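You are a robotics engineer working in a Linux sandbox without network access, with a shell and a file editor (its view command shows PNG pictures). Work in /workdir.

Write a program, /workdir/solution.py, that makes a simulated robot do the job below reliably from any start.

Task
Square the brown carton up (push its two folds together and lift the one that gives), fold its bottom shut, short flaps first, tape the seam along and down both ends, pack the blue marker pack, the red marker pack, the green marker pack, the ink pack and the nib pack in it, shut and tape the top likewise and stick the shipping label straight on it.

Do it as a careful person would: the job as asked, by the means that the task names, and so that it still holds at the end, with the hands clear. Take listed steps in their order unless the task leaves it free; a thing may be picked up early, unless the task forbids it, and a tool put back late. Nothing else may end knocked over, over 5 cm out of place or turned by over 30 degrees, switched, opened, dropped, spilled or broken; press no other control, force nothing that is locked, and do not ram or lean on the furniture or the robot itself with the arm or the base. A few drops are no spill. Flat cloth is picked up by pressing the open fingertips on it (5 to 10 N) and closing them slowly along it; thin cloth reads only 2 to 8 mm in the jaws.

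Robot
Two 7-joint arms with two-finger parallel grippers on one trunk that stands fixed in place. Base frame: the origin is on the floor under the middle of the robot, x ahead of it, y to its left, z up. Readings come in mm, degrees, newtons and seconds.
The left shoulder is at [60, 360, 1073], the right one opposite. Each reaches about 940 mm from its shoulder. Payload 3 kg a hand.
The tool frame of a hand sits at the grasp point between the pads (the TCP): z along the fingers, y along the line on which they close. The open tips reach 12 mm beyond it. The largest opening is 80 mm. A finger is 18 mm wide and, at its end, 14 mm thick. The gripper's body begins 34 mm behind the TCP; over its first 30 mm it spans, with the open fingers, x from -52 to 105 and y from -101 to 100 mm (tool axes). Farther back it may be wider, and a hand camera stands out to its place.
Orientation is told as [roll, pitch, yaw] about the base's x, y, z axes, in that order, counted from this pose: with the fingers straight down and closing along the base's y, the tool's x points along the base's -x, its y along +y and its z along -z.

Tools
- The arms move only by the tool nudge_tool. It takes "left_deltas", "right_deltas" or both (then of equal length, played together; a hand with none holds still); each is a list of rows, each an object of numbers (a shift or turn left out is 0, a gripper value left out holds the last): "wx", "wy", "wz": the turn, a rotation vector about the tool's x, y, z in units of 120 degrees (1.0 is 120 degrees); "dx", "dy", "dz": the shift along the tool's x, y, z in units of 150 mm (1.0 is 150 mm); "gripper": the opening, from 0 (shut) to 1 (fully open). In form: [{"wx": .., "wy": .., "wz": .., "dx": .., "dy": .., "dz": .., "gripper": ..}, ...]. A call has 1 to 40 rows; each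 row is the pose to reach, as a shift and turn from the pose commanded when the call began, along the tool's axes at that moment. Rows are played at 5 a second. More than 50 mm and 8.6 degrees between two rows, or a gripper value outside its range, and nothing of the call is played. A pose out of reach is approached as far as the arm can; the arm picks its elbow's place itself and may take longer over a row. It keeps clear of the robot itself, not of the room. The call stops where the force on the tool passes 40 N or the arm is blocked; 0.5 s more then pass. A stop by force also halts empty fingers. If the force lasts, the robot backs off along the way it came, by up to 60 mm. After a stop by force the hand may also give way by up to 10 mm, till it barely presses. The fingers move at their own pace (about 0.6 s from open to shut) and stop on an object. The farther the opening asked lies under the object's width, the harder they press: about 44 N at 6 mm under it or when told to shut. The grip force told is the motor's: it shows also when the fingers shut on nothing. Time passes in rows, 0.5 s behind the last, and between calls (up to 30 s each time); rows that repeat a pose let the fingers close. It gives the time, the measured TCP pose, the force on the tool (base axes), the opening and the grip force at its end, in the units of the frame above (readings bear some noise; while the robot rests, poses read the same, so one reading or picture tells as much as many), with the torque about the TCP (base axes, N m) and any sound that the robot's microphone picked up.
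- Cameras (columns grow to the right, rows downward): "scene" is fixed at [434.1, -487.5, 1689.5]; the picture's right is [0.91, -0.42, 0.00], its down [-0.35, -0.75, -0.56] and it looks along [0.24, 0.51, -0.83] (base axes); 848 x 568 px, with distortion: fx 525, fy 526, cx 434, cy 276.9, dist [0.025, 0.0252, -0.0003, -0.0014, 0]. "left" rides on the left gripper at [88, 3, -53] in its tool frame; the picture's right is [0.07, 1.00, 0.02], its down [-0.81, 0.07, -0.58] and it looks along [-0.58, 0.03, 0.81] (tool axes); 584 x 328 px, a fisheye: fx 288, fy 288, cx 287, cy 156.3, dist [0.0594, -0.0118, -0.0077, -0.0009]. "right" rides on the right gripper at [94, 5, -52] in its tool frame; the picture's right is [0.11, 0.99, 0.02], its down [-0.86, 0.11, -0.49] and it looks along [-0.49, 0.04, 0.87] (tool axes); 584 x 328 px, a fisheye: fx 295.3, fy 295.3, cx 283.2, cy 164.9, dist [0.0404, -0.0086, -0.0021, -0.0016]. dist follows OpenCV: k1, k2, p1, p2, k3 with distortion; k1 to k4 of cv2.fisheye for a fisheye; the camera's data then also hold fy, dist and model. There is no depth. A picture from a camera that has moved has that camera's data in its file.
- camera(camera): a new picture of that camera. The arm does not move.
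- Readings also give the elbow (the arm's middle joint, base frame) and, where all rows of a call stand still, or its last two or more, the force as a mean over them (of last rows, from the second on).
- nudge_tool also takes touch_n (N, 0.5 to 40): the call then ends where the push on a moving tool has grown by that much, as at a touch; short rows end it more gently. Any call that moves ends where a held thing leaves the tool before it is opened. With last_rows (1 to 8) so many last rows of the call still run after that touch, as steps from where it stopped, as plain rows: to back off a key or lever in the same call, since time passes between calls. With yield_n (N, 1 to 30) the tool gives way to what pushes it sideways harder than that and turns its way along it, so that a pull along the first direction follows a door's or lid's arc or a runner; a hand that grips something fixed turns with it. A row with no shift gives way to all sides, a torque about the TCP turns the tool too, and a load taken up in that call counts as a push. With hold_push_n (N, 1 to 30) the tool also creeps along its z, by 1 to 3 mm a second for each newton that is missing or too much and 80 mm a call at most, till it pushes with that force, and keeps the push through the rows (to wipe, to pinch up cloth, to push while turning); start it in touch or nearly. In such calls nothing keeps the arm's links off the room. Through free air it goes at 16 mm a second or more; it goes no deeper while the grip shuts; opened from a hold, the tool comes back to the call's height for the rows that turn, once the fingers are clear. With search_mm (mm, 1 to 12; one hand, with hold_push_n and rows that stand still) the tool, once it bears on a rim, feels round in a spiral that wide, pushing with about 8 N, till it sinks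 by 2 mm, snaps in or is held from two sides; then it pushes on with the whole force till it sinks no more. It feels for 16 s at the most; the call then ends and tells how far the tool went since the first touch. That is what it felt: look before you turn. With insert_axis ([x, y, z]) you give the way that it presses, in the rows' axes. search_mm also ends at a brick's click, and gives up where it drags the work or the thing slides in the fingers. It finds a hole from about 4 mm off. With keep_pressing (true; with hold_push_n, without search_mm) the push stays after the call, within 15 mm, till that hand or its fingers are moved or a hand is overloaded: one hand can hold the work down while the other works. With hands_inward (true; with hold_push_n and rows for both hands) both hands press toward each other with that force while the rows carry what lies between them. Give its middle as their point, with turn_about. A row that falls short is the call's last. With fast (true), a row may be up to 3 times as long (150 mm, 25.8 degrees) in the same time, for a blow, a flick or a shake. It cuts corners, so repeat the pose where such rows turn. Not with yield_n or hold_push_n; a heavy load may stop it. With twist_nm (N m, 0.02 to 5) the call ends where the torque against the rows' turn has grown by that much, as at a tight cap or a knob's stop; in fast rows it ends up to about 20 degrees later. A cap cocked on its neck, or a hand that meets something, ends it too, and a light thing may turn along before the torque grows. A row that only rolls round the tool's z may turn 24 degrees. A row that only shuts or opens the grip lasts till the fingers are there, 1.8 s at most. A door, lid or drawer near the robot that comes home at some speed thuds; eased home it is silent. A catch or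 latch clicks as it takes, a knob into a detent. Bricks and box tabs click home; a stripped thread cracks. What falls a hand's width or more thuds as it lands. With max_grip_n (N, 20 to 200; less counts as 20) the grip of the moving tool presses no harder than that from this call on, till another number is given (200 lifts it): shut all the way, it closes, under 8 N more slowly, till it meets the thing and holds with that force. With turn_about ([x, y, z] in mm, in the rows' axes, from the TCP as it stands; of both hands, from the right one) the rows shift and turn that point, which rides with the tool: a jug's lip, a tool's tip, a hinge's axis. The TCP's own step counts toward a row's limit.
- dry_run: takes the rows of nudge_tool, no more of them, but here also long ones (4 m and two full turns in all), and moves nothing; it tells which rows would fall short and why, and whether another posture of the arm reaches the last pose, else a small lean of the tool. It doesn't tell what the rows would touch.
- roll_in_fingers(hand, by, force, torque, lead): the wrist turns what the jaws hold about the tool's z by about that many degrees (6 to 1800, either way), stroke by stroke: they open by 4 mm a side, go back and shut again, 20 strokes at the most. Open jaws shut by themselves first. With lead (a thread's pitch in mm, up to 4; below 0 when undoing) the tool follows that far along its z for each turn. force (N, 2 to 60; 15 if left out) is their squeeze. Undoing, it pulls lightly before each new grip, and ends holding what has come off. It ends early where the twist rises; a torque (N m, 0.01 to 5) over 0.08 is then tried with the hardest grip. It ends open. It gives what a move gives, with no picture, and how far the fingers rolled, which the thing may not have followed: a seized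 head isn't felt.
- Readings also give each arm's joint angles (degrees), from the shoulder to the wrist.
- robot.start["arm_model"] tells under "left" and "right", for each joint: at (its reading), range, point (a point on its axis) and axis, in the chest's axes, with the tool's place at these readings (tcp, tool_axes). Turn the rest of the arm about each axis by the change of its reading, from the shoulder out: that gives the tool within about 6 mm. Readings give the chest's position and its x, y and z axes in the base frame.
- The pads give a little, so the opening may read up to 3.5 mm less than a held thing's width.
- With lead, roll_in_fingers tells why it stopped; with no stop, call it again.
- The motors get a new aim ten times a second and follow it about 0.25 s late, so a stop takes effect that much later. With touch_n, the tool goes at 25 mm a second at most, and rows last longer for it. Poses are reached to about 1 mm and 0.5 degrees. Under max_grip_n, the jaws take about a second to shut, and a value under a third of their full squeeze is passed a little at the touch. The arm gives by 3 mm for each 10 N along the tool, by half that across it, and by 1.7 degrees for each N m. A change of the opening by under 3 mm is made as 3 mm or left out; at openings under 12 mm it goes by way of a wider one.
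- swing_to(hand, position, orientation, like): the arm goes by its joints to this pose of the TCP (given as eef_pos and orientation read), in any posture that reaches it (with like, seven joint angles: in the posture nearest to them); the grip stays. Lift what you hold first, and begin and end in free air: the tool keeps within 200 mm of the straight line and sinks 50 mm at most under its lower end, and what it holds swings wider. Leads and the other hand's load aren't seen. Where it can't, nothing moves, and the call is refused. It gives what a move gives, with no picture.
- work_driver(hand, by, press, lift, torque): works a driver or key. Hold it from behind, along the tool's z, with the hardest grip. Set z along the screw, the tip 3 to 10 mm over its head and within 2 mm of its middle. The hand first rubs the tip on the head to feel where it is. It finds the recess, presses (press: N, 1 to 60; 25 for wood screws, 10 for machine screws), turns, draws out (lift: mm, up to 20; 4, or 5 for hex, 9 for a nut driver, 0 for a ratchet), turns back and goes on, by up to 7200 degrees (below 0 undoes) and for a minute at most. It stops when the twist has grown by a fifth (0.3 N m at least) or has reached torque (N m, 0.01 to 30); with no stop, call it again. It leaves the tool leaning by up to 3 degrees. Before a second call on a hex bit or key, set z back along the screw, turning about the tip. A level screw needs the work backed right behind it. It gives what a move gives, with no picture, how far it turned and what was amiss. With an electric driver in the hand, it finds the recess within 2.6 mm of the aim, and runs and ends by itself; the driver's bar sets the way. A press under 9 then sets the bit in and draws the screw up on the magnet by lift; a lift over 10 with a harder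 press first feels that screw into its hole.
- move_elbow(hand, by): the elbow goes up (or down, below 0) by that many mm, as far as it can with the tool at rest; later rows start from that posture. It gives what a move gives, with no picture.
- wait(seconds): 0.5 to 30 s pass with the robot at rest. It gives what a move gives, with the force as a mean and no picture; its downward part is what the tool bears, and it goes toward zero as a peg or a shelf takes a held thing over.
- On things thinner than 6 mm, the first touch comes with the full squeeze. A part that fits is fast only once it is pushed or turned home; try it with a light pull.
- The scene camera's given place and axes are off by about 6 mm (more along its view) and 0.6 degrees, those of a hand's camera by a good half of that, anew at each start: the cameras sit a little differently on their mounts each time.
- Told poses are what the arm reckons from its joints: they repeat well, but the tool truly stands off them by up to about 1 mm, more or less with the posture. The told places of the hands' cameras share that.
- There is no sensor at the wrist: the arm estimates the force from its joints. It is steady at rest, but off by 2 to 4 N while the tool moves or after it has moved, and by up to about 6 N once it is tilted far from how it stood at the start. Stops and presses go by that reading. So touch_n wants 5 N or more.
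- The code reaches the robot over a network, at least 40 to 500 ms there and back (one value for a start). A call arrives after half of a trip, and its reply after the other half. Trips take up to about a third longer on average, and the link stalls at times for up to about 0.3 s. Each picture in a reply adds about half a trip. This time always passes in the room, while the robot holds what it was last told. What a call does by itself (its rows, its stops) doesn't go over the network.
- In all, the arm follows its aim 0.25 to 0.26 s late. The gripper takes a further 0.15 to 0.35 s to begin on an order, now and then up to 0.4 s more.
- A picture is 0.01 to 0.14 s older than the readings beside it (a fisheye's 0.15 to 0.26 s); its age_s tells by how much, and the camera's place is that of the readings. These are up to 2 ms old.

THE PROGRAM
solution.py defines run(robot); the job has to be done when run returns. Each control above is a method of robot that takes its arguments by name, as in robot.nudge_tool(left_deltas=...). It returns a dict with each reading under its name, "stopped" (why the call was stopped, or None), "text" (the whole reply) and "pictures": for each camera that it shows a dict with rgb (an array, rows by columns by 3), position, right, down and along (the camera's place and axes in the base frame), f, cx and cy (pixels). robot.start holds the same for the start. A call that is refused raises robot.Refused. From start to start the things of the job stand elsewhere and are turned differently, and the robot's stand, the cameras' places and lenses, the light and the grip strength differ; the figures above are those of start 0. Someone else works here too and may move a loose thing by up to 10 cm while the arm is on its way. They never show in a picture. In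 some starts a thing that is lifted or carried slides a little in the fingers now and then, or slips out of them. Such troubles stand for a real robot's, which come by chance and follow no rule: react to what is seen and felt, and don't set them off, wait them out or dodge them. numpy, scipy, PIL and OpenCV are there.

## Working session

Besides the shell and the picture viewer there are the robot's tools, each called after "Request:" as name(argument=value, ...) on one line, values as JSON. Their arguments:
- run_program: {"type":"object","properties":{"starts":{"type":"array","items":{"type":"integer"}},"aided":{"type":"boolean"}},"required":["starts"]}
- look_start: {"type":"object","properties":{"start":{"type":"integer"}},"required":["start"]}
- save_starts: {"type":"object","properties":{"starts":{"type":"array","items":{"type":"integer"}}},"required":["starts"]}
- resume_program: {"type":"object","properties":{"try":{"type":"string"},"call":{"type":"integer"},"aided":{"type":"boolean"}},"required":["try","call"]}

Start 0 reads:
t: 0.0
left_eef_pos: [392.0, 331.7, 1069.2]
left_orientation: [0.1, 0.0, 0.0]
left_wrist_force: [0.0, 0.0, 0.0]
left_torque: [0.0, 0.0, 0.0]
left_finger_gap: 80.1
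left_grip_force: 0.1
left_joint angles: [3.3, -39.3, 1.4, 155.2, 0.9, 64.0, 4.0]
left_elbow: [-75.9, 366.0, 1370.0]
right_eef_pos: [408.4, -41.8, 1083.9]
right_orientation: [0.0, 0.0, 0.0]
right_wrist_force: [0.0, 0.0, 0.0]
right_torque: [0.0, 0.0, 0.0]
right_finger_gap: 80.1
right_grip_force: 0.1
right_joint angles: [32.4, -13.7, 9.4, 131.7, 2.5, 61.9, 40.4]
right_elbow: [55.9, -346.1, 1399.0]
chest position: [-0.2, -0.1, 1073.0]
chest axes: [[1.0, 0.0, 0.0], [0.0, 1.0, 0.0], [0.0, 0.0, 1.0]]
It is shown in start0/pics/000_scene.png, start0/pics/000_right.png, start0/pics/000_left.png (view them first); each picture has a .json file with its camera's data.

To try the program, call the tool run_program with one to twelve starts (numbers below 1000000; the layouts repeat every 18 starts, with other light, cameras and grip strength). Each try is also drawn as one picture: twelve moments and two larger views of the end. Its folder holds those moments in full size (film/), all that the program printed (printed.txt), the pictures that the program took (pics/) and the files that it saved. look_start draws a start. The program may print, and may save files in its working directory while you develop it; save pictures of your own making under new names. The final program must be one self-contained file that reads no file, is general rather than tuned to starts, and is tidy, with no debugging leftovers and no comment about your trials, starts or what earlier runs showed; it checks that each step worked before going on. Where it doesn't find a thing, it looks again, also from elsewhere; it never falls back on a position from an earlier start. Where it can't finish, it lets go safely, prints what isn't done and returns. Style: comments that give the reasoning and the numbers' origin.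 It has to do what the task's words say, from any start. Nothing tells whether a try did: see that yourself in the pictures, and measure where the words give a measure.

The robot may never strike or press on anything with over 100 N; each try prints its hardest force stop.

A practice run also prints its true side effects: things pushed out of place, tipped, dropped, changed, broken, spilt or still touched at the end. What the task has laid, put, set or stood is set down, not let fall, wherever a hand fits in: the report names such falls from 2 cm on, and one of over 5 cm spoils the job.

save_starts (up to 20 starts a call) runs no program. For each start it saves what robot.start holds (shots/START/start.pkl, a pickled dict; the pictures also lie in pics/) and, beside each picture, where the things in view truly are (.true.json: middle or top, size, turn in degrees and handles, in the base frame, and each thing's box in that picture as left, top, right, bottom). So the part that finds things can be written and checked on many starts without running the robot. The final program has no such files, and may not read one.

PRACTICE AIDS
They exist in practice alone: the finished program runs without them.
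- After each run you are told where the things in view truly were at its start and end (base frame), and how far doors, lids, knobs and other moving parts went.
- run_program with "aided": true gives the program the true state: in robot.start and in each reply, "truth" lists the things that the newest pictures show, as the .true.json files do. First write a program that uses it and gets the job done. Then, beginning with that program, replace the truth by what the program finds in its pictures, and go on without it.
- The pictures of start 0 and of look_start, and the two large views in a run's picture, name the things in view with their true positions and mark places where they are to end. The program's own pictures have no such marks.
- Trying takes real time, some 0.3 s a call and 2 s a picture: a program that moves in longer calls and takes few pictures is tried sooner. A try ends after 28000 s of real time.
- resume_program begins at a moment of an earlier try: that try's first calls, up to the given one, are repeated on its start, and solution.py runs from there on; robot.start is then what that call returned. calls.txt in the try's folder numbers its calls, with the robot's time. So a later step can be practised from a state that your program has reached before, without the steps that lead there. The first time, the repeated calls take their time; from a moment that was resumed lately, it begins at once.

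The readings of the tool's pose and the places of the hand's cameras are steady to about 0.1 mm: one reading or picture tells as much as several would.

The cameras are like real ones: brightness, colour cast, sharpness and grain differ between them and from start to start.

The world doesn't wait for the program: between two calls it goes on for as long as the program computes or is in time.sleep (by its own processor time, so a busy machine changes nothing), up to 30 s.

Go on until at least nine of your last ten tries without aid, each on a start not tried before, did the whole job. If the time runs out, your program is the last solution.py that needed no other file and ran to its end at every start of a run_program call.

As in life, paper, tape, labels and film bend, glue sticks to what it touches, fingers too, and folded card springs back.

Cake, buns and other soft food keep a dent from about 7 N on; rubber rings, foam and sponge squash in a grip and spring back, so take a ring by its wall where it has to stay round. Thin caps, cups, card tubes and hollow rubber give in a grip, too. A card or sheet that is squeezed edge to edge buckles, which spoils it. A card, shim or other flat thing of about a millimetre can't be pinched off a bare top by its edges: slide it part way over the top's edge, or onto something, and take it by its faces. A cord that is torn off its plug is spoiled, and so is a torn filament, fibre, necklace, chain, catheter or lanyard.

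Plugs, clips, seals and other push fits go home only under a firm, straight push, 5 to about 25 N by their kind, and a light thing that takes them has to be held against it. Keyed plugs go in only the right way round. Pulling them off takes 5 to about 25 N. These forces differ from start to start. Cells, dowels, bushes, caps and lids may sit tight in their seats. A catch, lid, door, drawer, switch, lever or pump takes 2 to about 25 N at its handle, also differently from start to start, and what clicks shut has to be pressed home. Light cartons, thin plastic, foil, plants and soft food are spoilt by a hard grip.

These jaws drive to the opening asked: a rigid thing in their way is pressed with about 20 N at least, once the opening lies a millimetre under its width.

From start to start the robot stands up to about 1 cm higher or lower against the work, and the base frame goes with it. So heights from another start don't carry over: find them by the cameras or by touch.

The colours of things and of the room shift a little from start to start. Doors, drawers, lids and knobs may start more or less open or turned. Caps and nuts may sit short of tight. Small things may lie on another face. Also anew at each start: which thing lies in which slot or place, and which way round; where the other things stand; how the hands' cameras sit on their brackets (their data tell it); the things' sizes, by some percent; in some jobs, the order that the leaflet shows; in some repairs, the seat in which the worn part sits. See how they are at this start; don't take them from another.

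```bash
cd /workdir; ls -laR . | head -50; nproc; free -g; python3 --version; for f in start0/pics/*.json; do echo $f; cat $f; echo; done
```

```text
.:
total 16
drwxr-xr-x  4 agent agent 4096 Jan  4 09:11 .
drwxr-xr-x 22 root  root  4096 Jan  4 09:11 ..
drwxr-xr-x  2 agent agent 4096 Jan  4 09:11 pics
drwxr-xr-x  3 agent agent 4096 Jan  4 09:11 start0

./pics:
total 8
drwxr-xr-x 2 agent agent 4096 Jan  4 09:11 .
drwxr-xr-x 4 agent agent 4096 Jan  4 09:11 ..

./start0:
total 12
drwxr-xr-x 3 agent agent 4096 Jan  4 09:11 .
drwxr-xr-x 4 agent agent 4096 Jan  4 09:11 ..
drwxr-xr-x 2 agent agent 4096 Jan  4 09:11 pics

./start0/pics:
total 1180
drwxr-xr-x 2 agent agent   4096 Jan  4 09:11 .
drwxr-xr-x 3 agent agent   4096 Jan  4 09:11 ..
-rw-r--r-- 1 agent agent    273 Jan  1  1970 000_left.json
-rw-r--r-- 1 agent agent 259514 Jan  1  1970 000_left.png
-rw-r--r-- 1 agent agent    274 Jan  1  1970 000_right.json
-rw-r--r-- 1 agent agent 271276 Jan  1  1970 000_right.png
-rw-r--r-- 1 agent agent    275 Jan  1  1970 000_scene.json
-rw-r--r-- 1 agent agent 647960 Jan  1  1970 000_scene.png
2
               total        used        free      shared  buff/cache   available
Mem:               3           0           3           0           0           3
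Swap:              0           0           0
Python 3.13.15
start0/pics/000_left.json
{"position": [304.0, 334.7, 1122.1], "right": [-0.0738, 0.9972, -0.0129], "down": [0.8118, 0.0676, 0.58], "along": [0.5793, 0.0324, -0.8144], "f": 288.0, "cx": 287.0, "cy": 156.3, "fy": 288.0, "dist": [0.0594, -0.0118, -0.0077, -0.0009], "model": "fisheye", "age_s": 0.195}
start0/pics/000_right.json
{"position": [314.2, -36.8, 1136.6], "right": [-0.112, 0.9936, -0.0159], "down": [0.8631, 0.1052, 0.4941], "along": [0.4925, 0.0417, -0.8692], "f": 295.3, "cx": 283.2, "cy": 164.9, "fy": 295.3, "dist": [0.0404, -0.0086, -0.0021, -0.0016], "model": "fisheye", "age_s": 0.207}
start0/pics/000_scene.json
{"position": [434.1, -487.5, 1689.5], "right": [0.9069, -0.4213, 0.0], "down": [-0.3495, -0.7524, -0.5584], "along": [0.2352, 0.5064, -0.8296], "f": 525.0, "cx": 434.0, "cy": 276.9, "fy": 526.0, "dist": [0.025, 0.0252, -0.0003, -0.0014, 0], "model": "radial", "age_s": 0.111}
```

View /workdir/start0/pics/000_scene.png

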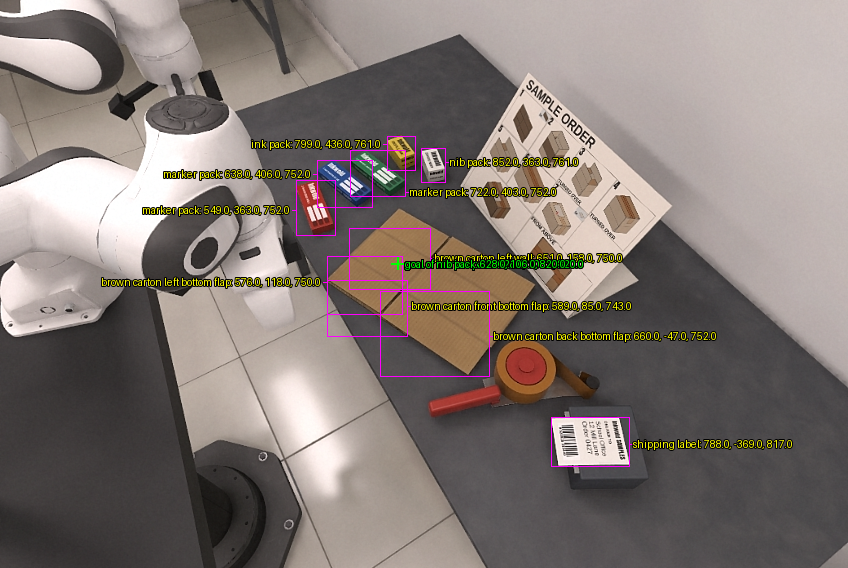

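View /workdir/start0/pics/000_right.png

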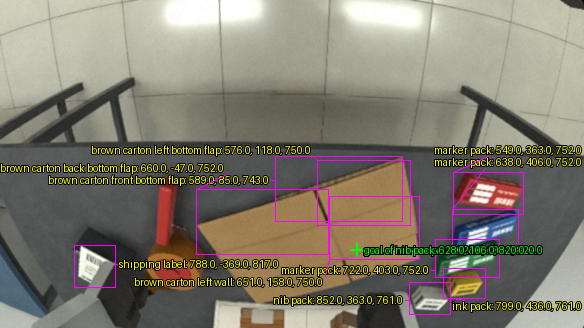

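View /workdir/start0/pics/000_left.png

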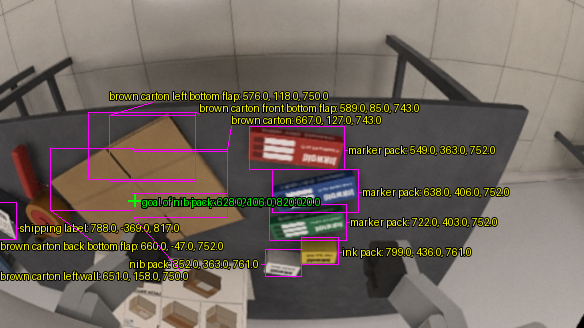

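Request:
save_starts(starts=[0,1,2,3,4,5,6,7,8,9,10,11,12,13,14,15,16,17])

```text
shots/0: start.pkl, pics/000_scene.true.json, pics/000_right.true.json, pics/000_left.true.json
shots/1: start.pkl, pics/000_scene.true.json, pics/000_right.true.json, pics/000_left.true.json
shots/2: start.pkl, pics/000_scene.true.json, pics/000_right.true.json, pics/000_left.true.json
shots/3: start.pkl, pics/000_scene.true.json, pics/000_right.true.json, pics/000_left.true.json
shots/4: start.pkl, pics/000_scene.true.json, pics/000_right.true.json, pics/000_left.true.json
shots/5: start.pkl, pics/000_scene.true.json, pics/000_right.true.json, pics/000_left.true.json
shots/6: start.pkl, pics/000_scene.true.json, pics/000_right.true.json, pics/000_left.true.json
shots/7: start.pkl, pics/000_scene.true.json, pics/000_right.true.json, pics/000_left.true.json
shots/8: start.pkl, pics/000_scene.true.json, pics/000_right.true.json, pics/000_left.true.json
shots/9: start.pkl, pics/000_scene.true.json, pics/000_right.true.json, pics/000_left.true.json
shots/10: start.pkl, pics/000_scene.true.json, pics/000_right.true.json, pics/000_left.true.json
shots/11: start.pkl, pics/000_scene.true.json, pics/000_right.true.json, pics/000_left.true.json
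shots/12: start.pkl, pics/000_scene.true.json, pics/000_right.true.json, pics/000_left.true.json
shots/13: start.pkl, pics/000_scene.true.json, pics/000_right.true.json, pics/000_left.true.json
shots/14: start.pkl, pics/000_scene.true.json, pics/000_right.true.json, pics/000_left.true.json
shots/15: start.pkl, pics/000_scene.true.json, pics/000_right.true.json, pics/000_left.true.json
shots/16: start.pkl, pics/000_scene.true.json, pics/000_right.true.json, pics/000_left.true.json
shots/17: start.pkl, pics/000_scene.true.json, pics/000_right.true.json, pics/000_left.true.json
```

```bash
cd /workdir; ls -la shots/0 shots/0/pics; cat shots/0/pics/000_scene.true.json; echo; python3 -c "
import pickle
d=pickle.load(open('shots/0/start.pkl','rb'))
for k,v in d.items():
    if k=='pictures':
        for c,p in v.items():
            print(c,{kk:(vv if kk!='rgb' else vv.shape) for kk,vv in p.items()})
    else: print(k,':',v)
"; pip list 2>/dev/null
```

```text
shots/0:
total 2552
drwxr-xr-x  3 agent agent    4096 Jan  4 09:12 .
drwxr-xr-x 20 agent agent    4096 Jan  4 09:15 ..
drwxr-xr-x  2 agent agent    4096 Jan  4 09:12 pics
-rw-r--r--  1 agent agent 2599221 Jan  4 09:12 start.pkl

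shots/0/pics:
total 1180
drwxr-xr-x 2 agent agent   4096 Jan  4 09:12 .
drwxr-xr-x 3 agent agent   4096 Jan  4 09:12 ..
-rw-r--r-- 1 agent agent    273 Jan  1  1970 000_left.json
-rw-r--r-- 1 agent agent 247404 Jan  1  1970 000_left.png
-rw-r--r-- 1 agent agent   2305 Jan  1  1970 000_left.true.json
-rw-r--r-- 1 agent agent    274 Jan  1  1970 000_right.json
-rw-r--r-- 1 agent agent 266238 Jan  1  1970 000_right.png
-rw-r--r-- 1 agent agent   2278 Jan  1  1970 000_right.true.json
-rw-r--r-- 1 agent agent    275 Jan  1  1970 000_scene.json
-rw-r--r-- 1 agent agent 658623 Jan  1  1970 000_scene.png
-rw-r--r-- 1 agent agent   2279 Jan  1  1970 000_scene.true.json
{"time_s": 0.0, "things": [{"name": "brown carton", "centre": [667.0, 127.0, 743.0], "size": [220.0, 101.0, 4.0], "yaw": -62.0, "tilt": 0, "foot_top_z": [741.0, 745.0]}, {"name": "marker pack", "centre": [638.0, 406.0, 752.0], "size": [142.0, 50.0, 21.0], "yaw": -70.0, "tilt": 0, "foot_top_z": [741.0, 763.0], "box": [317, 160, 372, 207]}, {"name": "brown carton inside", "top": [628.0, 106.0, 820.0], "size": [208.0, 138.0], "yaw": -62.0}, {"name": "marker pack", "centre": [549.0, 363.0, 752.0], "size": [142.0, 50.0, 21.0], "yaw": -93.0, "tilt": 0, "foot_top_z": [741.0, 763.0], "box": [296, 180, 335, 235]}, {"name": "marker pack", "centre": [722.0, 403.0, 752.0], "size": [142.0, 50.0, 21.0], "yaw": -70.0, "tilt": 0, "foot_top_z": [741.0, 763.0], "box": [350, 150, 405, 196]}, {"name": "ink pack", "centre": [799.0, 436.0, 761.0], "size": [72.0, 40.0, 38.0], "yaw": -86.0, "tilt": 0, "foot_top_z": [741.0, 780.0], "box": [387, 136, 415, 170]}, {"name": "nib pack", "centre": [852.0, 363.0, 761.0], "size": [72.0, 40.0, 38.0], "yaw": -100.0, "tilt": 0, "foot_top_z": [741.0, 780.0], "box": [421, 148, 445, 182]}, {"name": "shipping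 label", "centre": [788.0, -369.0, 817.0], "size": [76.0, 114.0, 0.0], "yaw": -114.0, "tilt": 0, "foot_top_z": [816.0, 817.0], "box": [551, 417, 629, 466]}, {"name": "brown carton front bottom flap", "centre": [589.0, 85.0, 743.0], "handles": [[546.0, 102.0, 743.0]], "moves": "turns", "axis": [-0.47, 0.88, 0.0], "pivot": [623.0, 103.0, 743.0], "now": 0.0, "shut_open": [90.0, 0.0], "box": [327, 280, 407, 336]}, {"name": "brown carton left bottom flap", "centre": [576.0, 118.0, 750.0], "handles": [[561.0, 83.0, 751.0]], "moves": "turns", "axis": [0.47, -0.88, 0.03], "pivot": [609.0, 136.0, 750.0], "now": 0.0, "shut_open": [90.0, 0.0], "box": [327, 256, 402, 314]}, {"name": "brown carton back bottom flap", "centre": [660.0, -47.0, 752.0], "handles": [[651.0, -93.0, 752.0]], "moves": "turns", "axis": [0.47, -0.88, 0.0], "pivot": [694.0, -29.0, 752.0], "now": 0.0, "shut_open": [90.0, 0.0], "box": [380, 291, 489, 376]}, {"name": "brown carton left wall", "centre": [651.0, 158.0, 750.0], "moves": "turns", "axis": [-0.88, -0.47, 0.0], "pivot": [686.0, 92.0, 751.0], "now": 2.0, "shut_open": [90.0, 0.0], "box": [349, 228, 430, 289]}]}
stopped : None
text : t: 0.0
left_eef_pos: [392.0, 331.7, 1069.2]
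left_orientation: [0.1, 0.0, 0.0]
left_wrist_force: [0.0, 0.0, 0.0]
left_torque: [0.0, 0.0, 0.0]
left_finger_gap: 80.1
left_grip_force: 0.1
left_joint angles: [3.3, -39.3, 1.4, 155.2, 0.9, 64.0, 4.0]
left_elbow: [-75.9, 366.0, 1370.0]
right_eef_pos: [408.4, -41.8, 1083.9]
right_orientation: [0.0, 0.0, 0.0]
right_wrist_force: [0.0, 0.0, 0.0]
right_torque: [0.0, 0.0, 0.0]
right_finger_gap: 80.1
right_grip_force: 0.1
right_joint angles: [32.4, -13.7, 9.4, 131.7, 2.5, 61.9, 40.4]
right_elbow: [55.9, -346.1, 1399.0]
chest position: [-0.2, -0.1, 1073.0]
chest axes: [[1.0, 0.0, 0.0], [0.0, 1.0, 0.0], [0.0, 0.0, 1.0]]
t : 0.0
left_eef_pos : [392.0, 331.7, 1069.2]
left_orientation : [0.1, 0.0, 0.0]
left_wrist_force : [0.0, 0.0, 0.0]
left_torque : [0.0, 0.0, 0.0]
left_finger_gap : 80.1
left_grip_force : 0.1
left_joint angles : [3.3, -39.3, 1.4, 155.2, 0.9, 64.0, 4.0]
left_elbow : [-75.9, 366.0, 1370.0]
right_eef_pos : [408.4, -41.8, 1083.9]
right_orientation : [0.0, 0.0, 0.0]
right_wrist_force : [0.0, 0.0, 0.0]
right_torque : [0.0, 0.0, 0.0]
right_finger_gap : 80.1
right_grip_force : 0.1
right_joint angles : [32.4, -13.7, 9.4, 131.7, 2.5, 61.9, 40.4]
right_elbow : [55.9, -346.1, 1399.0]
chest position : [-0.2, -0.1, 1073.0]
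chest axes : [[1.0, 0.0, 0.0], [0.0, 1.0, 0.0], [0.0, 0.0, 1.0]]
scene {'position': array([ 434.1, -487.5, 1689.5]), 'right': array([ 0.9069, -0.4213,  0.    ]), 'down': array([-0.3495, -0.7524, -0.5584]), 'along': array([ 0.2352,  0.5064, -0.8296]), 'f': 525.0, 'cx': 434.0, 'cy': 276.9, 'fy': 526.0, 'dist': array([ 0.025 ,  0.0252, -0.0003, -0.0014,  0.    ]), 'model': 'radial', 'age_s': 0.111, 'rgb': (568, 848, 3)}
right {'position': array([ 314.2,  -36.8, 1136.6]), 'right': array([-0.112 ,  0.9936, -0.0159]), 'down': array([0.8631, 0.1052, 0.4941]), 'along': array([ 0.4925,  0.0417, -0.8692]), 'f': 295.3, 'cx': 283.2, 'cy': 164.9, 'fy': 295.3, 'dist': array([ 0.0404, -0.0086, -0.0021, -0.0016]), 'model': 'fisheye', 'age_s': 0.207, 'rgb': (328, 584, 3)}
left {'position': array([ 304. ,  334.7, 1122.1]), 'right': array([-0.0738,  0.9972, -0.0129]), 'down': array([0.8118, 0.0676, 0.58  ]), 'along': array([ 0.5793,  0.0324, -0.8144]), 'f': 288.0, 'cx': 287.0, 'cy': 156.3, 'fy': 288.0, 'dist': array([ 0.0594, -0.0118, -0.0077, -0.0009]), 'model': 'fisheye', 'age_s': 0.195, 'rgb': (328, 584, 3)}
arm_model : {'left': {'at': [3.34, -39.3, 1.43, 155.23, 0.94, 64.04, 4.0], 'range': [[-164.0, 164.0], [-99.0, 99.0], [-164.0, 164.0], [6.0, 174.0], [-164.0, 164.0], [-33.0, 179.0], [-209.0, 119.0]], 'point': [[60.0, 360.0, 0.0], [60.0, 360.0, 0.0], [-139.8, 371.7, 244.5], [-76.2, 365.9, 296.8], [304.1, 337.8, 203.1], [304.1, 337.8, 203.1], [392.0, 331.7, 96.1]], 'axis': [[0.0, 0.0, -1.0], [0.0583, 0.9983, 0.0], [0.6323, -0.0369, -0.7738], [0.0776, 0.9969, 0.0158], [-0.8972, 0.0629, 0.4372], [0.0705, 0.9975, 0.0011], [-0.0006, -0.0011, 1.0]], 'slides': [False, False, False, False, False, False, False], 'tcp': [392.1, 331.8, -3.9], 'tool_axes': [[-1.0, 0.0007, -0.0006], [0.0007, 1.0,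 0.0011], [0.0006, 0.0011, -1.0]]}, 'right': {'at': [32.41, -13.69, 9.45, 131.68, 2.53, 61.87, 40.42], 'range': [[-164.0, 164.0], [-99.0, 99.0], [-164.0, 164.0], [6.0, 174.0], [-164.0, 164.0], [-33.0, 179.0], [-209.0, 119.0]], 'point': [[60.0, -360.0, 0.0], [60.0, -360.0, 0.0], [-3.2, -400.1, 307.0], [56.3, -346.3, 326.3], [341.4, -98.8, 217.9], [341.4, -98.8, 217.9], [408.4, -41.8, 110.9]], 'axis': [[0.0, 0.0, 1.0], [-0.536, 0.8442, 0.0], [-0.1999, -0.1269, 0.9716], [-0.6634, 0.7473, -0.0389], [0.6715, 0.5716, -0.4716], [-0.6482, 0.7615, 0.0001], [-0.0002, 0.0, -1.0]], 'slides': [False, False, False, False, False, False, False], 'tcp': [408.4, -41.8, 10.9], 'tool_axes': [[-1.0, 0.0002, 0.0002], [0.0002, 1.0, 0.0], [-0.0002, 0.0, -1.0]]}}
```

```bash
cd /workdir; mkdir -p tmp; cat > tmp/mont.py <<'E'
import cv2, numpy as np, json
ims=[cv2.imread(f'shots/{i}/pics/000_scene.png') for i in range(18)]
for k in range(3):
    s=ims[k*6:k*6+6]
    for j,im in enumerate(s): cv2.putText(im,str(k*6+j),(10,30),0,1,(0,0,255),2)
    cv2.imwrite(f'tmp/m{k}.png',np.vstack([np.hstack(s[0:2]),np.hstack(s[2:4]),np.hstack(s[4:6])]))
for i in range(18):
    t=json.load(open(f'shots/{i}/pics/000_scene.true.json'))
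    print('---',i, json.load(open(f'shots/{i}/pics/000_scene.json'))['position'])
    for x in t['things']:
        if 'flap' in x['name']: continue
        print('  ',x['name'],x.get('centre',x.get('top')),x.get('size'),x.get('yaw'),x.get('foot_top_z'),x.get('now'))
E
python3 tmp/mont.py; python3 -c "import cv2,scipy,numpy;print(cv2.__version__,scipy.__version__,numpy.__version__)"; python3 -c "import matplotlib"; python3 -c "import mujoco"
```

```text
--- 0 [434.1, -487.5, 1689.5]
   brown carton [667.0, 127.0, 743.0] [220.0, 101.0, 4.0] -62.0 [741.0, 745.0] None
   marker pack [638.0, 406.0, 752.0] [142.0, 50.0, 21.0] -70.0 [741.0, 763.0] None
   brown carton inside [628.0, 106.0, 820.0] [208.0, 138.0] -62.0 None None
   marker pack [549.0, 363.0, 752.0] [142.0, 50.0, 21.0] -93.0 [741.0, 763.0] None
   marker pack [722.0, 403.0, 752.0] [142.0, 50.0, 21.0] -70.0 [741.0, 763.0] None
   ink pack [799.0, 436.0, 761.0] [72.0, 40.0, 38.0] -86.0 [741.0, 780.0] None
   nib pack [852.0, 363.0, 761.0] [72.0, 40.0, 38.0] -100.0 [741.0, 780.0] None
   shipping label [788.0, -369.0, 817.0] [76.0, 114.0, 0.0] -114.0 [816.0, 817.0] None
   brown carton left wall [651.0, 158.0, 750.0] None None None 2.0
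--- 1 [413.0, -733.1, 1530.0]
   brown carton [686.0, 24.0, 740.0] [220.0, 101.0, 4.0] -105.0 [738.0, 741.0] None
   marker pack [773.0, 241.0, 749.0] [143.0, 50.0, 21.0] -73.0 [738.0, 759.0] None
   brown carton inside [643.0, 36.0, 816.0] [208.0, 138.0] -105.0 None None
   marker pack [596.0, 239.0, 749.0] [143.0, 50.0, 21.0] -88.0 [738.0, 759.0] None
   marker pack [694.0, 231.0, 749.0] [143.0, 50.0, 21.0] -78.0 [738.0, 759.0] None
   ink pack [849.0, 294.0, 757.0] [73.0, 41.0, 39.0] -80.0 [738.0, 777.0] None
   nib pack [858.0, 188.0, 757.0] [73.0, 41.0, 39.0] -76.0 [738.0, 777.0] None
   shipping label [806.0, -481.0, 813.0] [76.0, 114.0, 0.0] -89.0 [812.0, 814.0] None
   brown carton back wall [646.0, -121.0, 749.0] None None None 178.0
   brown carton right wall [637.0, -155.0, 742.0] None None None 2.0
   red tape gun [746.0, -336.0, 767.0] [307.0, 125.0, 58.0] 27.0 [738.0, 796.0] None
--- 2 [525.3, -613.2, 1544.1]
   marker pack [580.0, 375.0, 742.0] [141.0, 50.0, 21.0] -95.0 [731.0, 752.0] None
   brown carton inside [631.0, 177.0, 810.0] [208.0, 138.0] -99.0 None None
   marker pack [666.0, 399.0, 742.0] [141.0, 50.0, 21.0] -91.0 [731.0, 752.0] None
   marker pack [743.0, 391.0, 742.0] [141.0, 50.0, 21.0] -98.0 [731.0, 752.0] None
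   ink pack [826.0, 455.0, 751.0] [72.0, 40.0, 38.0] -98.0 [731.0, 770.0] None
   nib pack [887.0, 314.0, 751.0] [72.0, 40.0, 38.0] -62.0 [731.0, 770.0] None
   shipping label [828.0, -337.0, 807.0] [76.0, 114.0, 0.0] -87.0 [806.0, 807.0] None
   brown carton right wall [647.0, -13.0, 736.0] None None None 2.0
   brown carton back wall [652.0, 22.0, 742.0] None None None 178.0
   brown carton left wall [681.0, 205.0, 740.0] None None None 2.0
--- 3 [686.6, 866.4, 1531.9]
   brown carton [716.0, 184.0, 734.0] [220.0, 101.0, 4.0] -79.0 [732.0, 736.0] None
   marker pack [692.0, 416.0, 743.0] [143.0, 50.0, 21.0] 86.0 [732.0, 753.0] None
   brown carton inside [672.0, 175.0, 811.0] [208.0, 138.0] -79.0 None None
   marker pack [795.0, 394.0, 743.0] [143.0, 50.0, 21.0] 87.0 [732.0, 753.0] None
   marker pack [594.0, 438.0, 743.0] [143.0, 50.0, 21.0] -84.0 [732.0, 753.0] None
   ink pack [865.0, 401.0, 751.0] [73.0, 41.0, 39.0] 88.0 [732.0, 771.0] None
   nib pack [723.0, 552.0, 751.0] [73.0, 41.0, 39.0] 121.0 [732.0, 771.0] None
   shipping label [790.0, -374.0, 807.0] [76.0, 114.0, 0.0] -77.0 [807.0, 808.0] None
   brown carton back wall [746.0, 37.0, 743.0] None None None 178.0
   brown carton left wall [709.0, 218.0, 740.0] None None None 2.0
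   red tape gun [787.0, -216.0, 761.0] [307.0, 125.0, 58.0] 36.0 [732.0, 790.0] None
--- 4 [501.6, 1052.6, 1578.6]
   brown carton [697.0, 52.0, 742.0] [220.0, 101.0, 4.0] -89.0 [740.0, 743.0] None
   marker pack [607.0, 320.0, 751.0] [151.0, 53.0, 22.0] -87.0 [740.0, 762.0] None
   brown carton inside [652.0, 51.0, 818.0] [208.0, 138.0] -89.0 None None
   marker pack [704.0, 295.0, 751.0] [151.0, 53.0, 22.0] -83.0 [740.0, 762.0] None
   marker pack [810.0, 298.0, 751.0] [151.0, 53.0, 22.0] -82.0 [740.0, 762.0] None
   ink pack [891.0, 334.0, 760.0] [77.0, 43.0, 41.0] -71.0 [740.0, 781.0] None
   nib pack [883.0, 190.0, 760.0] [77.0, 43.0, 41.0] -96.0 [740.0, 781.0] None
   shipping label [764.0, -461.0, 815.0] [76.0, 114.0, 0.0] -95.0 [814.0, 816.0] None
   red tape gun [710.0, -317.0, 769.0] [307.0, 125.0, 58.0] 1.0 [740.0, 798.0] None
   brown carton back wall [700.0, -98.0, 751.0] None None None 178.0
   brown carton left wall [696.0, 87.0, 748.0] None None None 2.0
   label feeder [789.0, -463.0, 777.0] [120.0, 118.0, 75.0] -95.0 [740.0, 815.0] None
--- 5 [761.3, 722.2, 1556.8]
   brown carton [690.0, 107.0, 749.0] [220.0, 101.0, 4.0] -98.0 [747.0, 750.0] None
   marker pack [828.0, 333.0, 757.0] [141.0, 49.0, 21.0] -93.0 [747.0, 768.0] None
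   brown carton inside [645.0, 113.0, 825.0] [208.0, 138.0] -98.0 None None
   marker pack [618.0, 335.0, 757.0] [141.0, 49.0, 21.0] -88.0 [747.0, 768.0] None
   marker pack [745.0, 371.0, 757.0] [141.0, 49.0, 21.0] -100.0 [747.0, 768.0] None
   ink pack [923.0, 249.0, 766.0] [71.0, 40.0, 38.0] -83.0 [747.0, 785.0] None
   nib pack [921.0, 399.0, 766.0] [71.0, 40.0, 38.0] -67.0 [747.0, 785.0] None
   shipping label [695.0, -436.0, 822.0] [76.0, 114.0, 0.0] -65.0 [821.0, 823.0] None
   brown carton back wall [668.0, -41.0, 758.0] None None None 178.0
   brown carton left wall [695.0, 142.0, 755.0] None None None 2.0
--- 6 [420.4, -775.0, 1425.9]
   brown carton [697.0, 68.0, 746.0] [220.0, 101.0, 4.0] -93.0 [744.0, 747.0] None
   marker pack [612.0, 304.0, 755.0] [145.0, 51.0, 22.0] -94.0 [744.0, 766.0] None
   brown carton inside [652.0, 70.0, 822.0] [208.0, 138.0] -93.0 None None
   marker pack [799.0, 295.0, 755.0] [145.0, 51.0, 22.0] -76.0 [744.0, 766.0] None
   marker pack [705.0, 258.0, 755.0] [145.0, 51.0, 22.0] -105.0 [744.0, 766.0] None
   ink pack [911.0, 237.0, 764.0] [74.0, 41.0, 39.0] -113.0 [744.0, 783.0] None
   nib pack [862.0, 393.0, 764.0] [74.0, 41.0, 39.0] -84.0 [744.0, 783.0] None
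   shipping label [869.0, -442.0, 819.0] [76.0, 114.0, 0.0] -85.0 [818.0, 820.0] None
   brown carton back wall [690.0, -82.0, 755.0] None None None 178.0
   brown carton right wall [688.0, -117.0, 748.0] None None None 2.0
   brown carton left wall [698.0, 103.0, 752.0] None None None 2.0
--- 7 [637.0, 752.2, 1550.3]
   brown carton [632.0, 143.0, 746.0] [220.0, 101.0, 4.0] -90.0 [744.0, 748.0] None
   marker pack [700.0, 346.0, 754.0] [137.0, 48.0, 20.0] -96.0 [744.0, 764.0] None
   brown carton inside [588.0, 143.0, 823.0] [208.0, 138.0] -90.0 None None
   marker pack [783.0, 331.0, 754.0] [137.0, 48.0, 20.0] 99.0 [744.0, 764.0] None
   marker pack [598.0, 386.0, 754.0] [137.0, 48.0, 20.0] 112.0 [744.0, 764.0] None
   ink pack [895.0, 289.0, 763.0] [70.0, 39.0, 37.0] -88.0 [744.0, 781.0] None
   nib pack [840.0, 429.0, 763.0] [70.0, 39.0, 37.0] -94.0 [744.0, 781.0] None
   shipping label [726.0, -420.0, 819.0] [76.0, 114.0, 0.0] -119.0 [819.0, 820.0] None
   brown carton back wall [633.0, -7.0, 755.0] None None None 178.0
   brown carton left wall [632.0, 178.0, 752.0] None None None 2.0
--- 8 [498.3, 716.1, 1566.6]
   brown carton [729.0, 205.0, 740.0] [220.0, 101.0, 4.0] -95.0 [739.0, 742.0] None
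   marker pack [567.0, 442.0, 750.0] [146.0, 51.0, 22.0] -90.0 [739.0, 760.0] None
   brown carton inside [685.0, 209.0, 817.0] [208.0, 138.0] -95.0 None None
   marker pack [650.0, 443.0, 750.0] [146.0, 51.0, 22.0] -94.0 [739.0, 760.0] None
   marker pack [728.0, 463.0, 750.0] [146.0, 51.0, 22.0] -95.0 [739.0, 760.0] None
   ink pack [863.0, 496.0, 758.0] [74.0, 41.0, 39.0] -85.0 [739.0, 778.0] None
   nib pack [883.0, 367.0, 758.0] [74.0, 41.0, 39.0] -44.0 [739.0, 778.0] None
   shipping label [859.0, -283.0, 814.0] [76.0, 114.0, 0.0] -84.0 [813.0, 815.0] None
   brown carton back wall [716.0, 56.0, 750.0] None None None 178.0
   red tape gun [772.0, -168.0, 768.0] [307.0, 125.0, 58.0] 19.0 [739.0, 797.0] None
   brown carton left wall [732.0, 240.0, 747.0] None None None 2.0
--- 9 [423.8, 489.3, 1670.3]
   brown carton [740.0, 90.0, 752.0] [220.0, 101.0, 4.0] -98.0 [750.0, 753.0] None
   marker pack [784.0, 337.0, 761.0] [146.0, 51.0, 22.0] 95.0 [750.0, 772.0] None
   brown carton inside [696.0, 96.0, 828.0] [208.0, 138.0] -98.0 None None
   marker pack [607.0, 333.0, 761.0] [146.0, 51.0, 22.0] 88.0 [750.0, 772.0] None
   marker pack [701.0, 336.0, 761.0] [146.0, 51.0, 22.0] -83.0 [750.0, 772.0] None
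   ink pack [881.0, 258.0, 770.0] [74.0, 42.0, 40.0] -89.0 [750.0, 790.0] None
   nib pack [921.0, 356.0, 770.0] [74.0, 42.0, 40.0] -112.0 [750.0, 790.0] None
   shipping label [777.0, -445.0, 825.0] [76.0, 114.0, 0.0] -103.0 [824.0, 826.0] None
   brown carton back wall [720.0, -58.0, 761.0] None None None 178.0
   red tape gun [739.0, -280.0, 779.0] [307.0, 125.0, 58.0] 22.0 [750.0, 808.0] None
   brown carton left wall [745.0, 125.0, 758.0] None None None 2.0
--- 10 [470.9, 636.6, 1642.8]
   brown carton [673.0, 153.0, 732.0] [220.0, 101.0, 4.0] -84.0 [730.0, 734.0] None
   marker pack [665.0, 398.0, 742.0] [158.0, 55.0, 23.0] -103.0 [730.0, 754.0] None
   brown carton inside [628.0, 149.0, 809.0] [208.0, 138.0] -84.0 None None
   marker pack [765.0, 377.0, 742.0] [158.0, 55.0, 23.0] -108.0 [730.0, 754.0] None
   marker pack [846.0, 228.0, 742.0] [158.0, 55.0, 23.0] -100.0 [730.0, 754.0] None
   ink pack [938.0, 300.0, 752.0] [80.0, 45.0, 43.0] -54.0 [731.0, 773.0] None
   nib pack [903.0, 444.0, 752.0] [80.0, 45.0, 43.0] -56.0 [731.0, 773.0] None
   shipping label [754.0, -399.0, 806.0] [76.0, 114.0, 0.0] -61.0 [805.0, 806.0] None
   brown carton back wall [688.0, 4.0, 741.0] None None None 178.0
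   red tape gun [782.0, -206.0, 759.0] [307.0, 125.0, 58.0] 2.0 [730.0, 788.0] None
   brown carton left wall [669.0, 188.0, 739.0] None None None 2.0
--- 11 [438.6, -651.9, 1454.9]
   brown carton [721.0, 151.0, 737.0] [220.0, 101.0, 4.0] -91.0 [736.0, 739.0] None
   marker pack [566.0, 394.0, 747.0] [155.0, 54.0, 23.0] -75.0 [736.0, 759.0] None
   brown carton inside [676.0, 152.0, 814.0] [208.0, 138.0] -91.0 None None
   marker pack [656.0, 381.0, 747.0] [155.0, 54.0, 23.0] -65.0 [736.0, 759.0] None
   marker pack [742.0, 391.0, 747.0] [155.0, 54.0, 23.0] -65.0 [736.0, 759.0] None
   ink pack [817.0, 464.0, 756.0] [78.0, 44.0, 42.0] -73.0 [736.0, 777.0] None
   nib pack [842.0, 364.0, 756.0] [78.0, 44.0, 42.0] -78.0 [736.0, 777.0] None
   shipping label [829.0, -339.0, 811.0] [76.0, 114.0, 0.0] -86.0 [810.0, 811.0] None
   brown carton back wall [717.0, 1.0, 746.0] None None None 178.0
   brown carton right wall [717.0, -35.0, 740.0] None None None 2.0
   red tape gun [719.0, -207.0, 765.0] [307.0, 125.0, 58.0] 5.0 [736.0, 794.0] None
--- 12 [361.6, 276.6, 1820.8]
   brown carton [661.0, 133.0, 746.0] [220.0, 101.0, 4.0] -86.0 [744.0, 748.0] None
   marker pack [753.0, 382.0, 756.0] [155.0, 55.0, 23.0] 70.0 [744.0, 767.0] None
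   brown carton inside [617.0, 130.0, 823.0] [208.0, 138.0] -86.0 None None
   marker pack [585.0, 426.0, 756.0] [155.0, 55.0, 23.0] 69.0 [744.0, 767.0] None
   marker pack [672.0, 424.0, 756.0] [155.0, 55.0, 23.0] -99.0 [744.0, 767.0] None
   ink pack [823.0, 224.0, 765.0] [79.0, 44.0, 42.0] -84.0 [744.0, 786.0] None
   nib pack [860.0, 462.0, 765.0] [79.0, 44.0, 42.0] -77.0 [744.0, 786.0] None
   shipping label [772.0, -358.0, 819.0] [76.0, 114.0, 0.0] -113.0 [819.0, 820.0] None
   brown carton back wall [672.0, -17.0, 755.0] None None None 178.0
   red tape gun [711.0, -194.0, 773.0] [307.0, 125.0, 58.0] 6.0 [744.0, 802.0] None
   brown carton left wall [659.0, 168.0, 753.0] None None None 2.0
--- 13 [460.0, 673.8, 1564.0]
   brown carton [665.0, 104.0, 733.0] [220.0, 101.0, 4.0] -71.0 [732.0, 735.0] None
   marker pack [777.0, 362.0, 742.0] [137.0, 48.0, 20.0] 91.0 [732.0, 752.0] None
   brown carton inside [623.0, 90.0, 810.0] [208.0, 138.0] -71.0 None None
   marker pack [700.0, 340.0, 742.0] [137.0, 48.0, 20.0] -83.0 [732.0, 752.0] None
   marker pack [622.0, 376.0, 742.0] [137.0, 48.0, 20.0] 94.0 [732.0, 752.0] None
   ink pack [941.0, 374.0, 750.0] [69.0, 39.0, 37.0] -127.0 [732.0, 769.0] None
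   nib pack [845.0, 386.0, 750.0] [69.0, 39.0, 37.0] -80.0 [732.0, 769.0] None
   shipping label [762.0, -413.0, 807.0] [76.0, 114.0, 0.0] -93.0 [806.0, 807.0] None
   brown carton back wall [713.0, -38.0, 742.0] None None None 178.0
   red tape gun [732.0, -240.0, 761.0] [307.0, 125.0, 58.0] 41.0 [732.0, 790.0] None
   brown carton left wall [653.0, 138.0, 740.0] None None None 2.0
--- 14 [332.0, 744.8, 1393.3]
   brown carton [678.0, 77.0, 734.0] [220.0, 101.0, 4.0] -78.0 [732.0, 735.0] None
   marker pack [602.0, 330.0, 742.0] [142.0, 50.0, 21.0] -88.0 [732.0, 753.0] None
   brown carton inside [634.0, 68.0, 810.0] [208.0, 138.0] -78.0 None None
   marker pack [686.0, 343.0, 742.0] [142.0, 50.0, 21.0] -101.0 [732.0, 753.0] None
   marker pack [770.0, 336.0, 742.0] [142.0, 50.0, 21.0] -88.0 [732.0, 753.0] None
   ink pack [886.0, 407.0, 751.0] [72.0, 40.0, 38.0] -91.0 [732.0, 770.0] None
   nib pack [883.0, 297.0, 751.0] [72.0, 40.0, 38.0] -86.0 [732.0, 770.0] None
   shipping label [789.0, -407.0, 807.0] [76.0, 114.0, 0.0] -91.0 [806.0, 808.0] None
   brown carton back wall [709.0, -69.0, 743.0] None None None 178.0
   red tape gun [715.0, -269.0, 761.0] [307.0, 125.0, 58.0] 10.0 [732.0, 790.0] None
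   brown carton left wall [670.0, 112.0, 740.0] None None None 2.0
--- 15 [474.2, 984.1, 1540.2]
   brown carton [671.0, -29.0, 736.0] [220.0, 101.0, 4.0] -89.0 [735.0, 738.0] None
   marker pack [611.0, 265.0, 746.0] [158.0, 55.0, 23.0] -92.0 [735.0, 758.0] None
   brown carton inside [627.0, -29.0, 813.0] [208.0, 138.0] -89.0 None None
   marker pack [695.0, 205.0, 746.0] [158.0, 55.0, 23.0] -83.0 [735.0, 758.0] None
   marker pack [767.0, 248.0, 746.0] [158.0, 55.0, 23.0] -87.0 [735.0, 758.0] None
   ink pack [890.0, 299.0, 756.0] [80.0, 45.0, 43.0] -84.0 [735.0, 777.0] None
   nib pack [872.0, 117.0, 756.0] [80.0, 45.0, 43.0] -65.0 [735.0, 777.0] None
   shipping label [733.0, -499.0, 810.0] [76.0, 114.0, 0.0] -97.0 [809.0, 810.0] None
   brown carton back wall [673.0, -179.0, 745.0] None None None 178.0
   red tape gun [667.0, -356.0, 764.0] [307.0, 125.0, 58.0] 0.0 [735.0, 793.0] None
   brown carton left wall [671.0, 6.0, 743.0] None None None 2.0
--- 16 [277.5, 1098.2, 2066.0]
   brown carton [708.0, 71.0, 745.0] [220.0, 101.0, 4.0] -94.0 [744.0, 747.0] None
   marker pack [623.0, 334.0, 755.0] [151.0, 53.0, 22.0] -76.0 [744.0, 766.0] None
   brown carton inside [663.0, 74.0, 822.0] [208.0, 138.0] -94.0 None None
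   marker pack [702.0, 348.0, 755.0] [151.0, 53.0, 22.0] -85.0 [744.0, 766.0] None
   marker pack [805.0, 325.0, 755.0] [151.0, 53.0, 22.0] -84.0 [744.0, 766.0] None
   ink pack [870.0, 333.0, 764.0] [76.0, 43.0, 41.0] -82.0 [744.0, 784.0] None
   nib pack [890.0, 216.0, 764.0] [76.0, 43.0, 41.0] -73.0 [744.0, 784.0] None
   shipping label [793.0, -410.0, 819.0] [76.0, 114.0, 0.0] -92.0 [818.0, 819.0] None
   brown carton back wall [698.0, -79.0, 754.0] None None None 178.0
   red tape gun [702.0, -265.0, 773.0] [307.0, 125.0, 58.0] 3.0 [744.0, 802.0] None
   brown carton left wall [710.0, 106.0, 752.0] None None None 2.0
--- 17 [457.2, 949.7, 1676.4]
   brown carton [703.0, -10.0, 743.0] [220.0, 101.0, 4.0] -85.0 [741.0, 745.0] None
   marker pack [619.0, 241.0, 753.0] [159.0, 56.0, 24.0] -99.0 [741.0, 765.0] None
   brown carton inside [658.0, -14.0, 820.0] [208.0, 138.0] -85.0 None None
   marker pack [705.0, 218.0, 753.0] [159.0, 56.0, 24.0] -98.0 [741.0, 765.0] None
   marker pack [791.0, 224.0, 753.0] [159.0, 56.0, 24.0] -91.0 [741.0, 765.0] None
   ink pack [903.0, 302.0, 763.0] [80.0, 45.0, 43.0] -102.0 [741.0, 784.0] None
   nib pack [886.0, 149.0, 763.0] [80.0, 45.0, 43.0] -87.0 [741.0, 784.0] None
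   shipping label [732.0, -498.0, 816.0] [76.0, 114.0, 0.0] -97.0 [816.0, 817.0] None
   brown carton back wall [716.0, -159.0, 752.0] None None None 178.0
   red tape gun [668.0, -348.0, 770.0] [307.0, 125.0, 58.0] 6.0 [741.0, 799.0] None
   brown carton left wall [699.0, 25.0, 749.0] None None None 2.0
4.12.0 1.16.1 2.3.5Traceback (most recent call last):
  File "<string>", line 1, in <module>
    import matplotlib
ModuleNotFoundError: No module named 'matplotlib'
```

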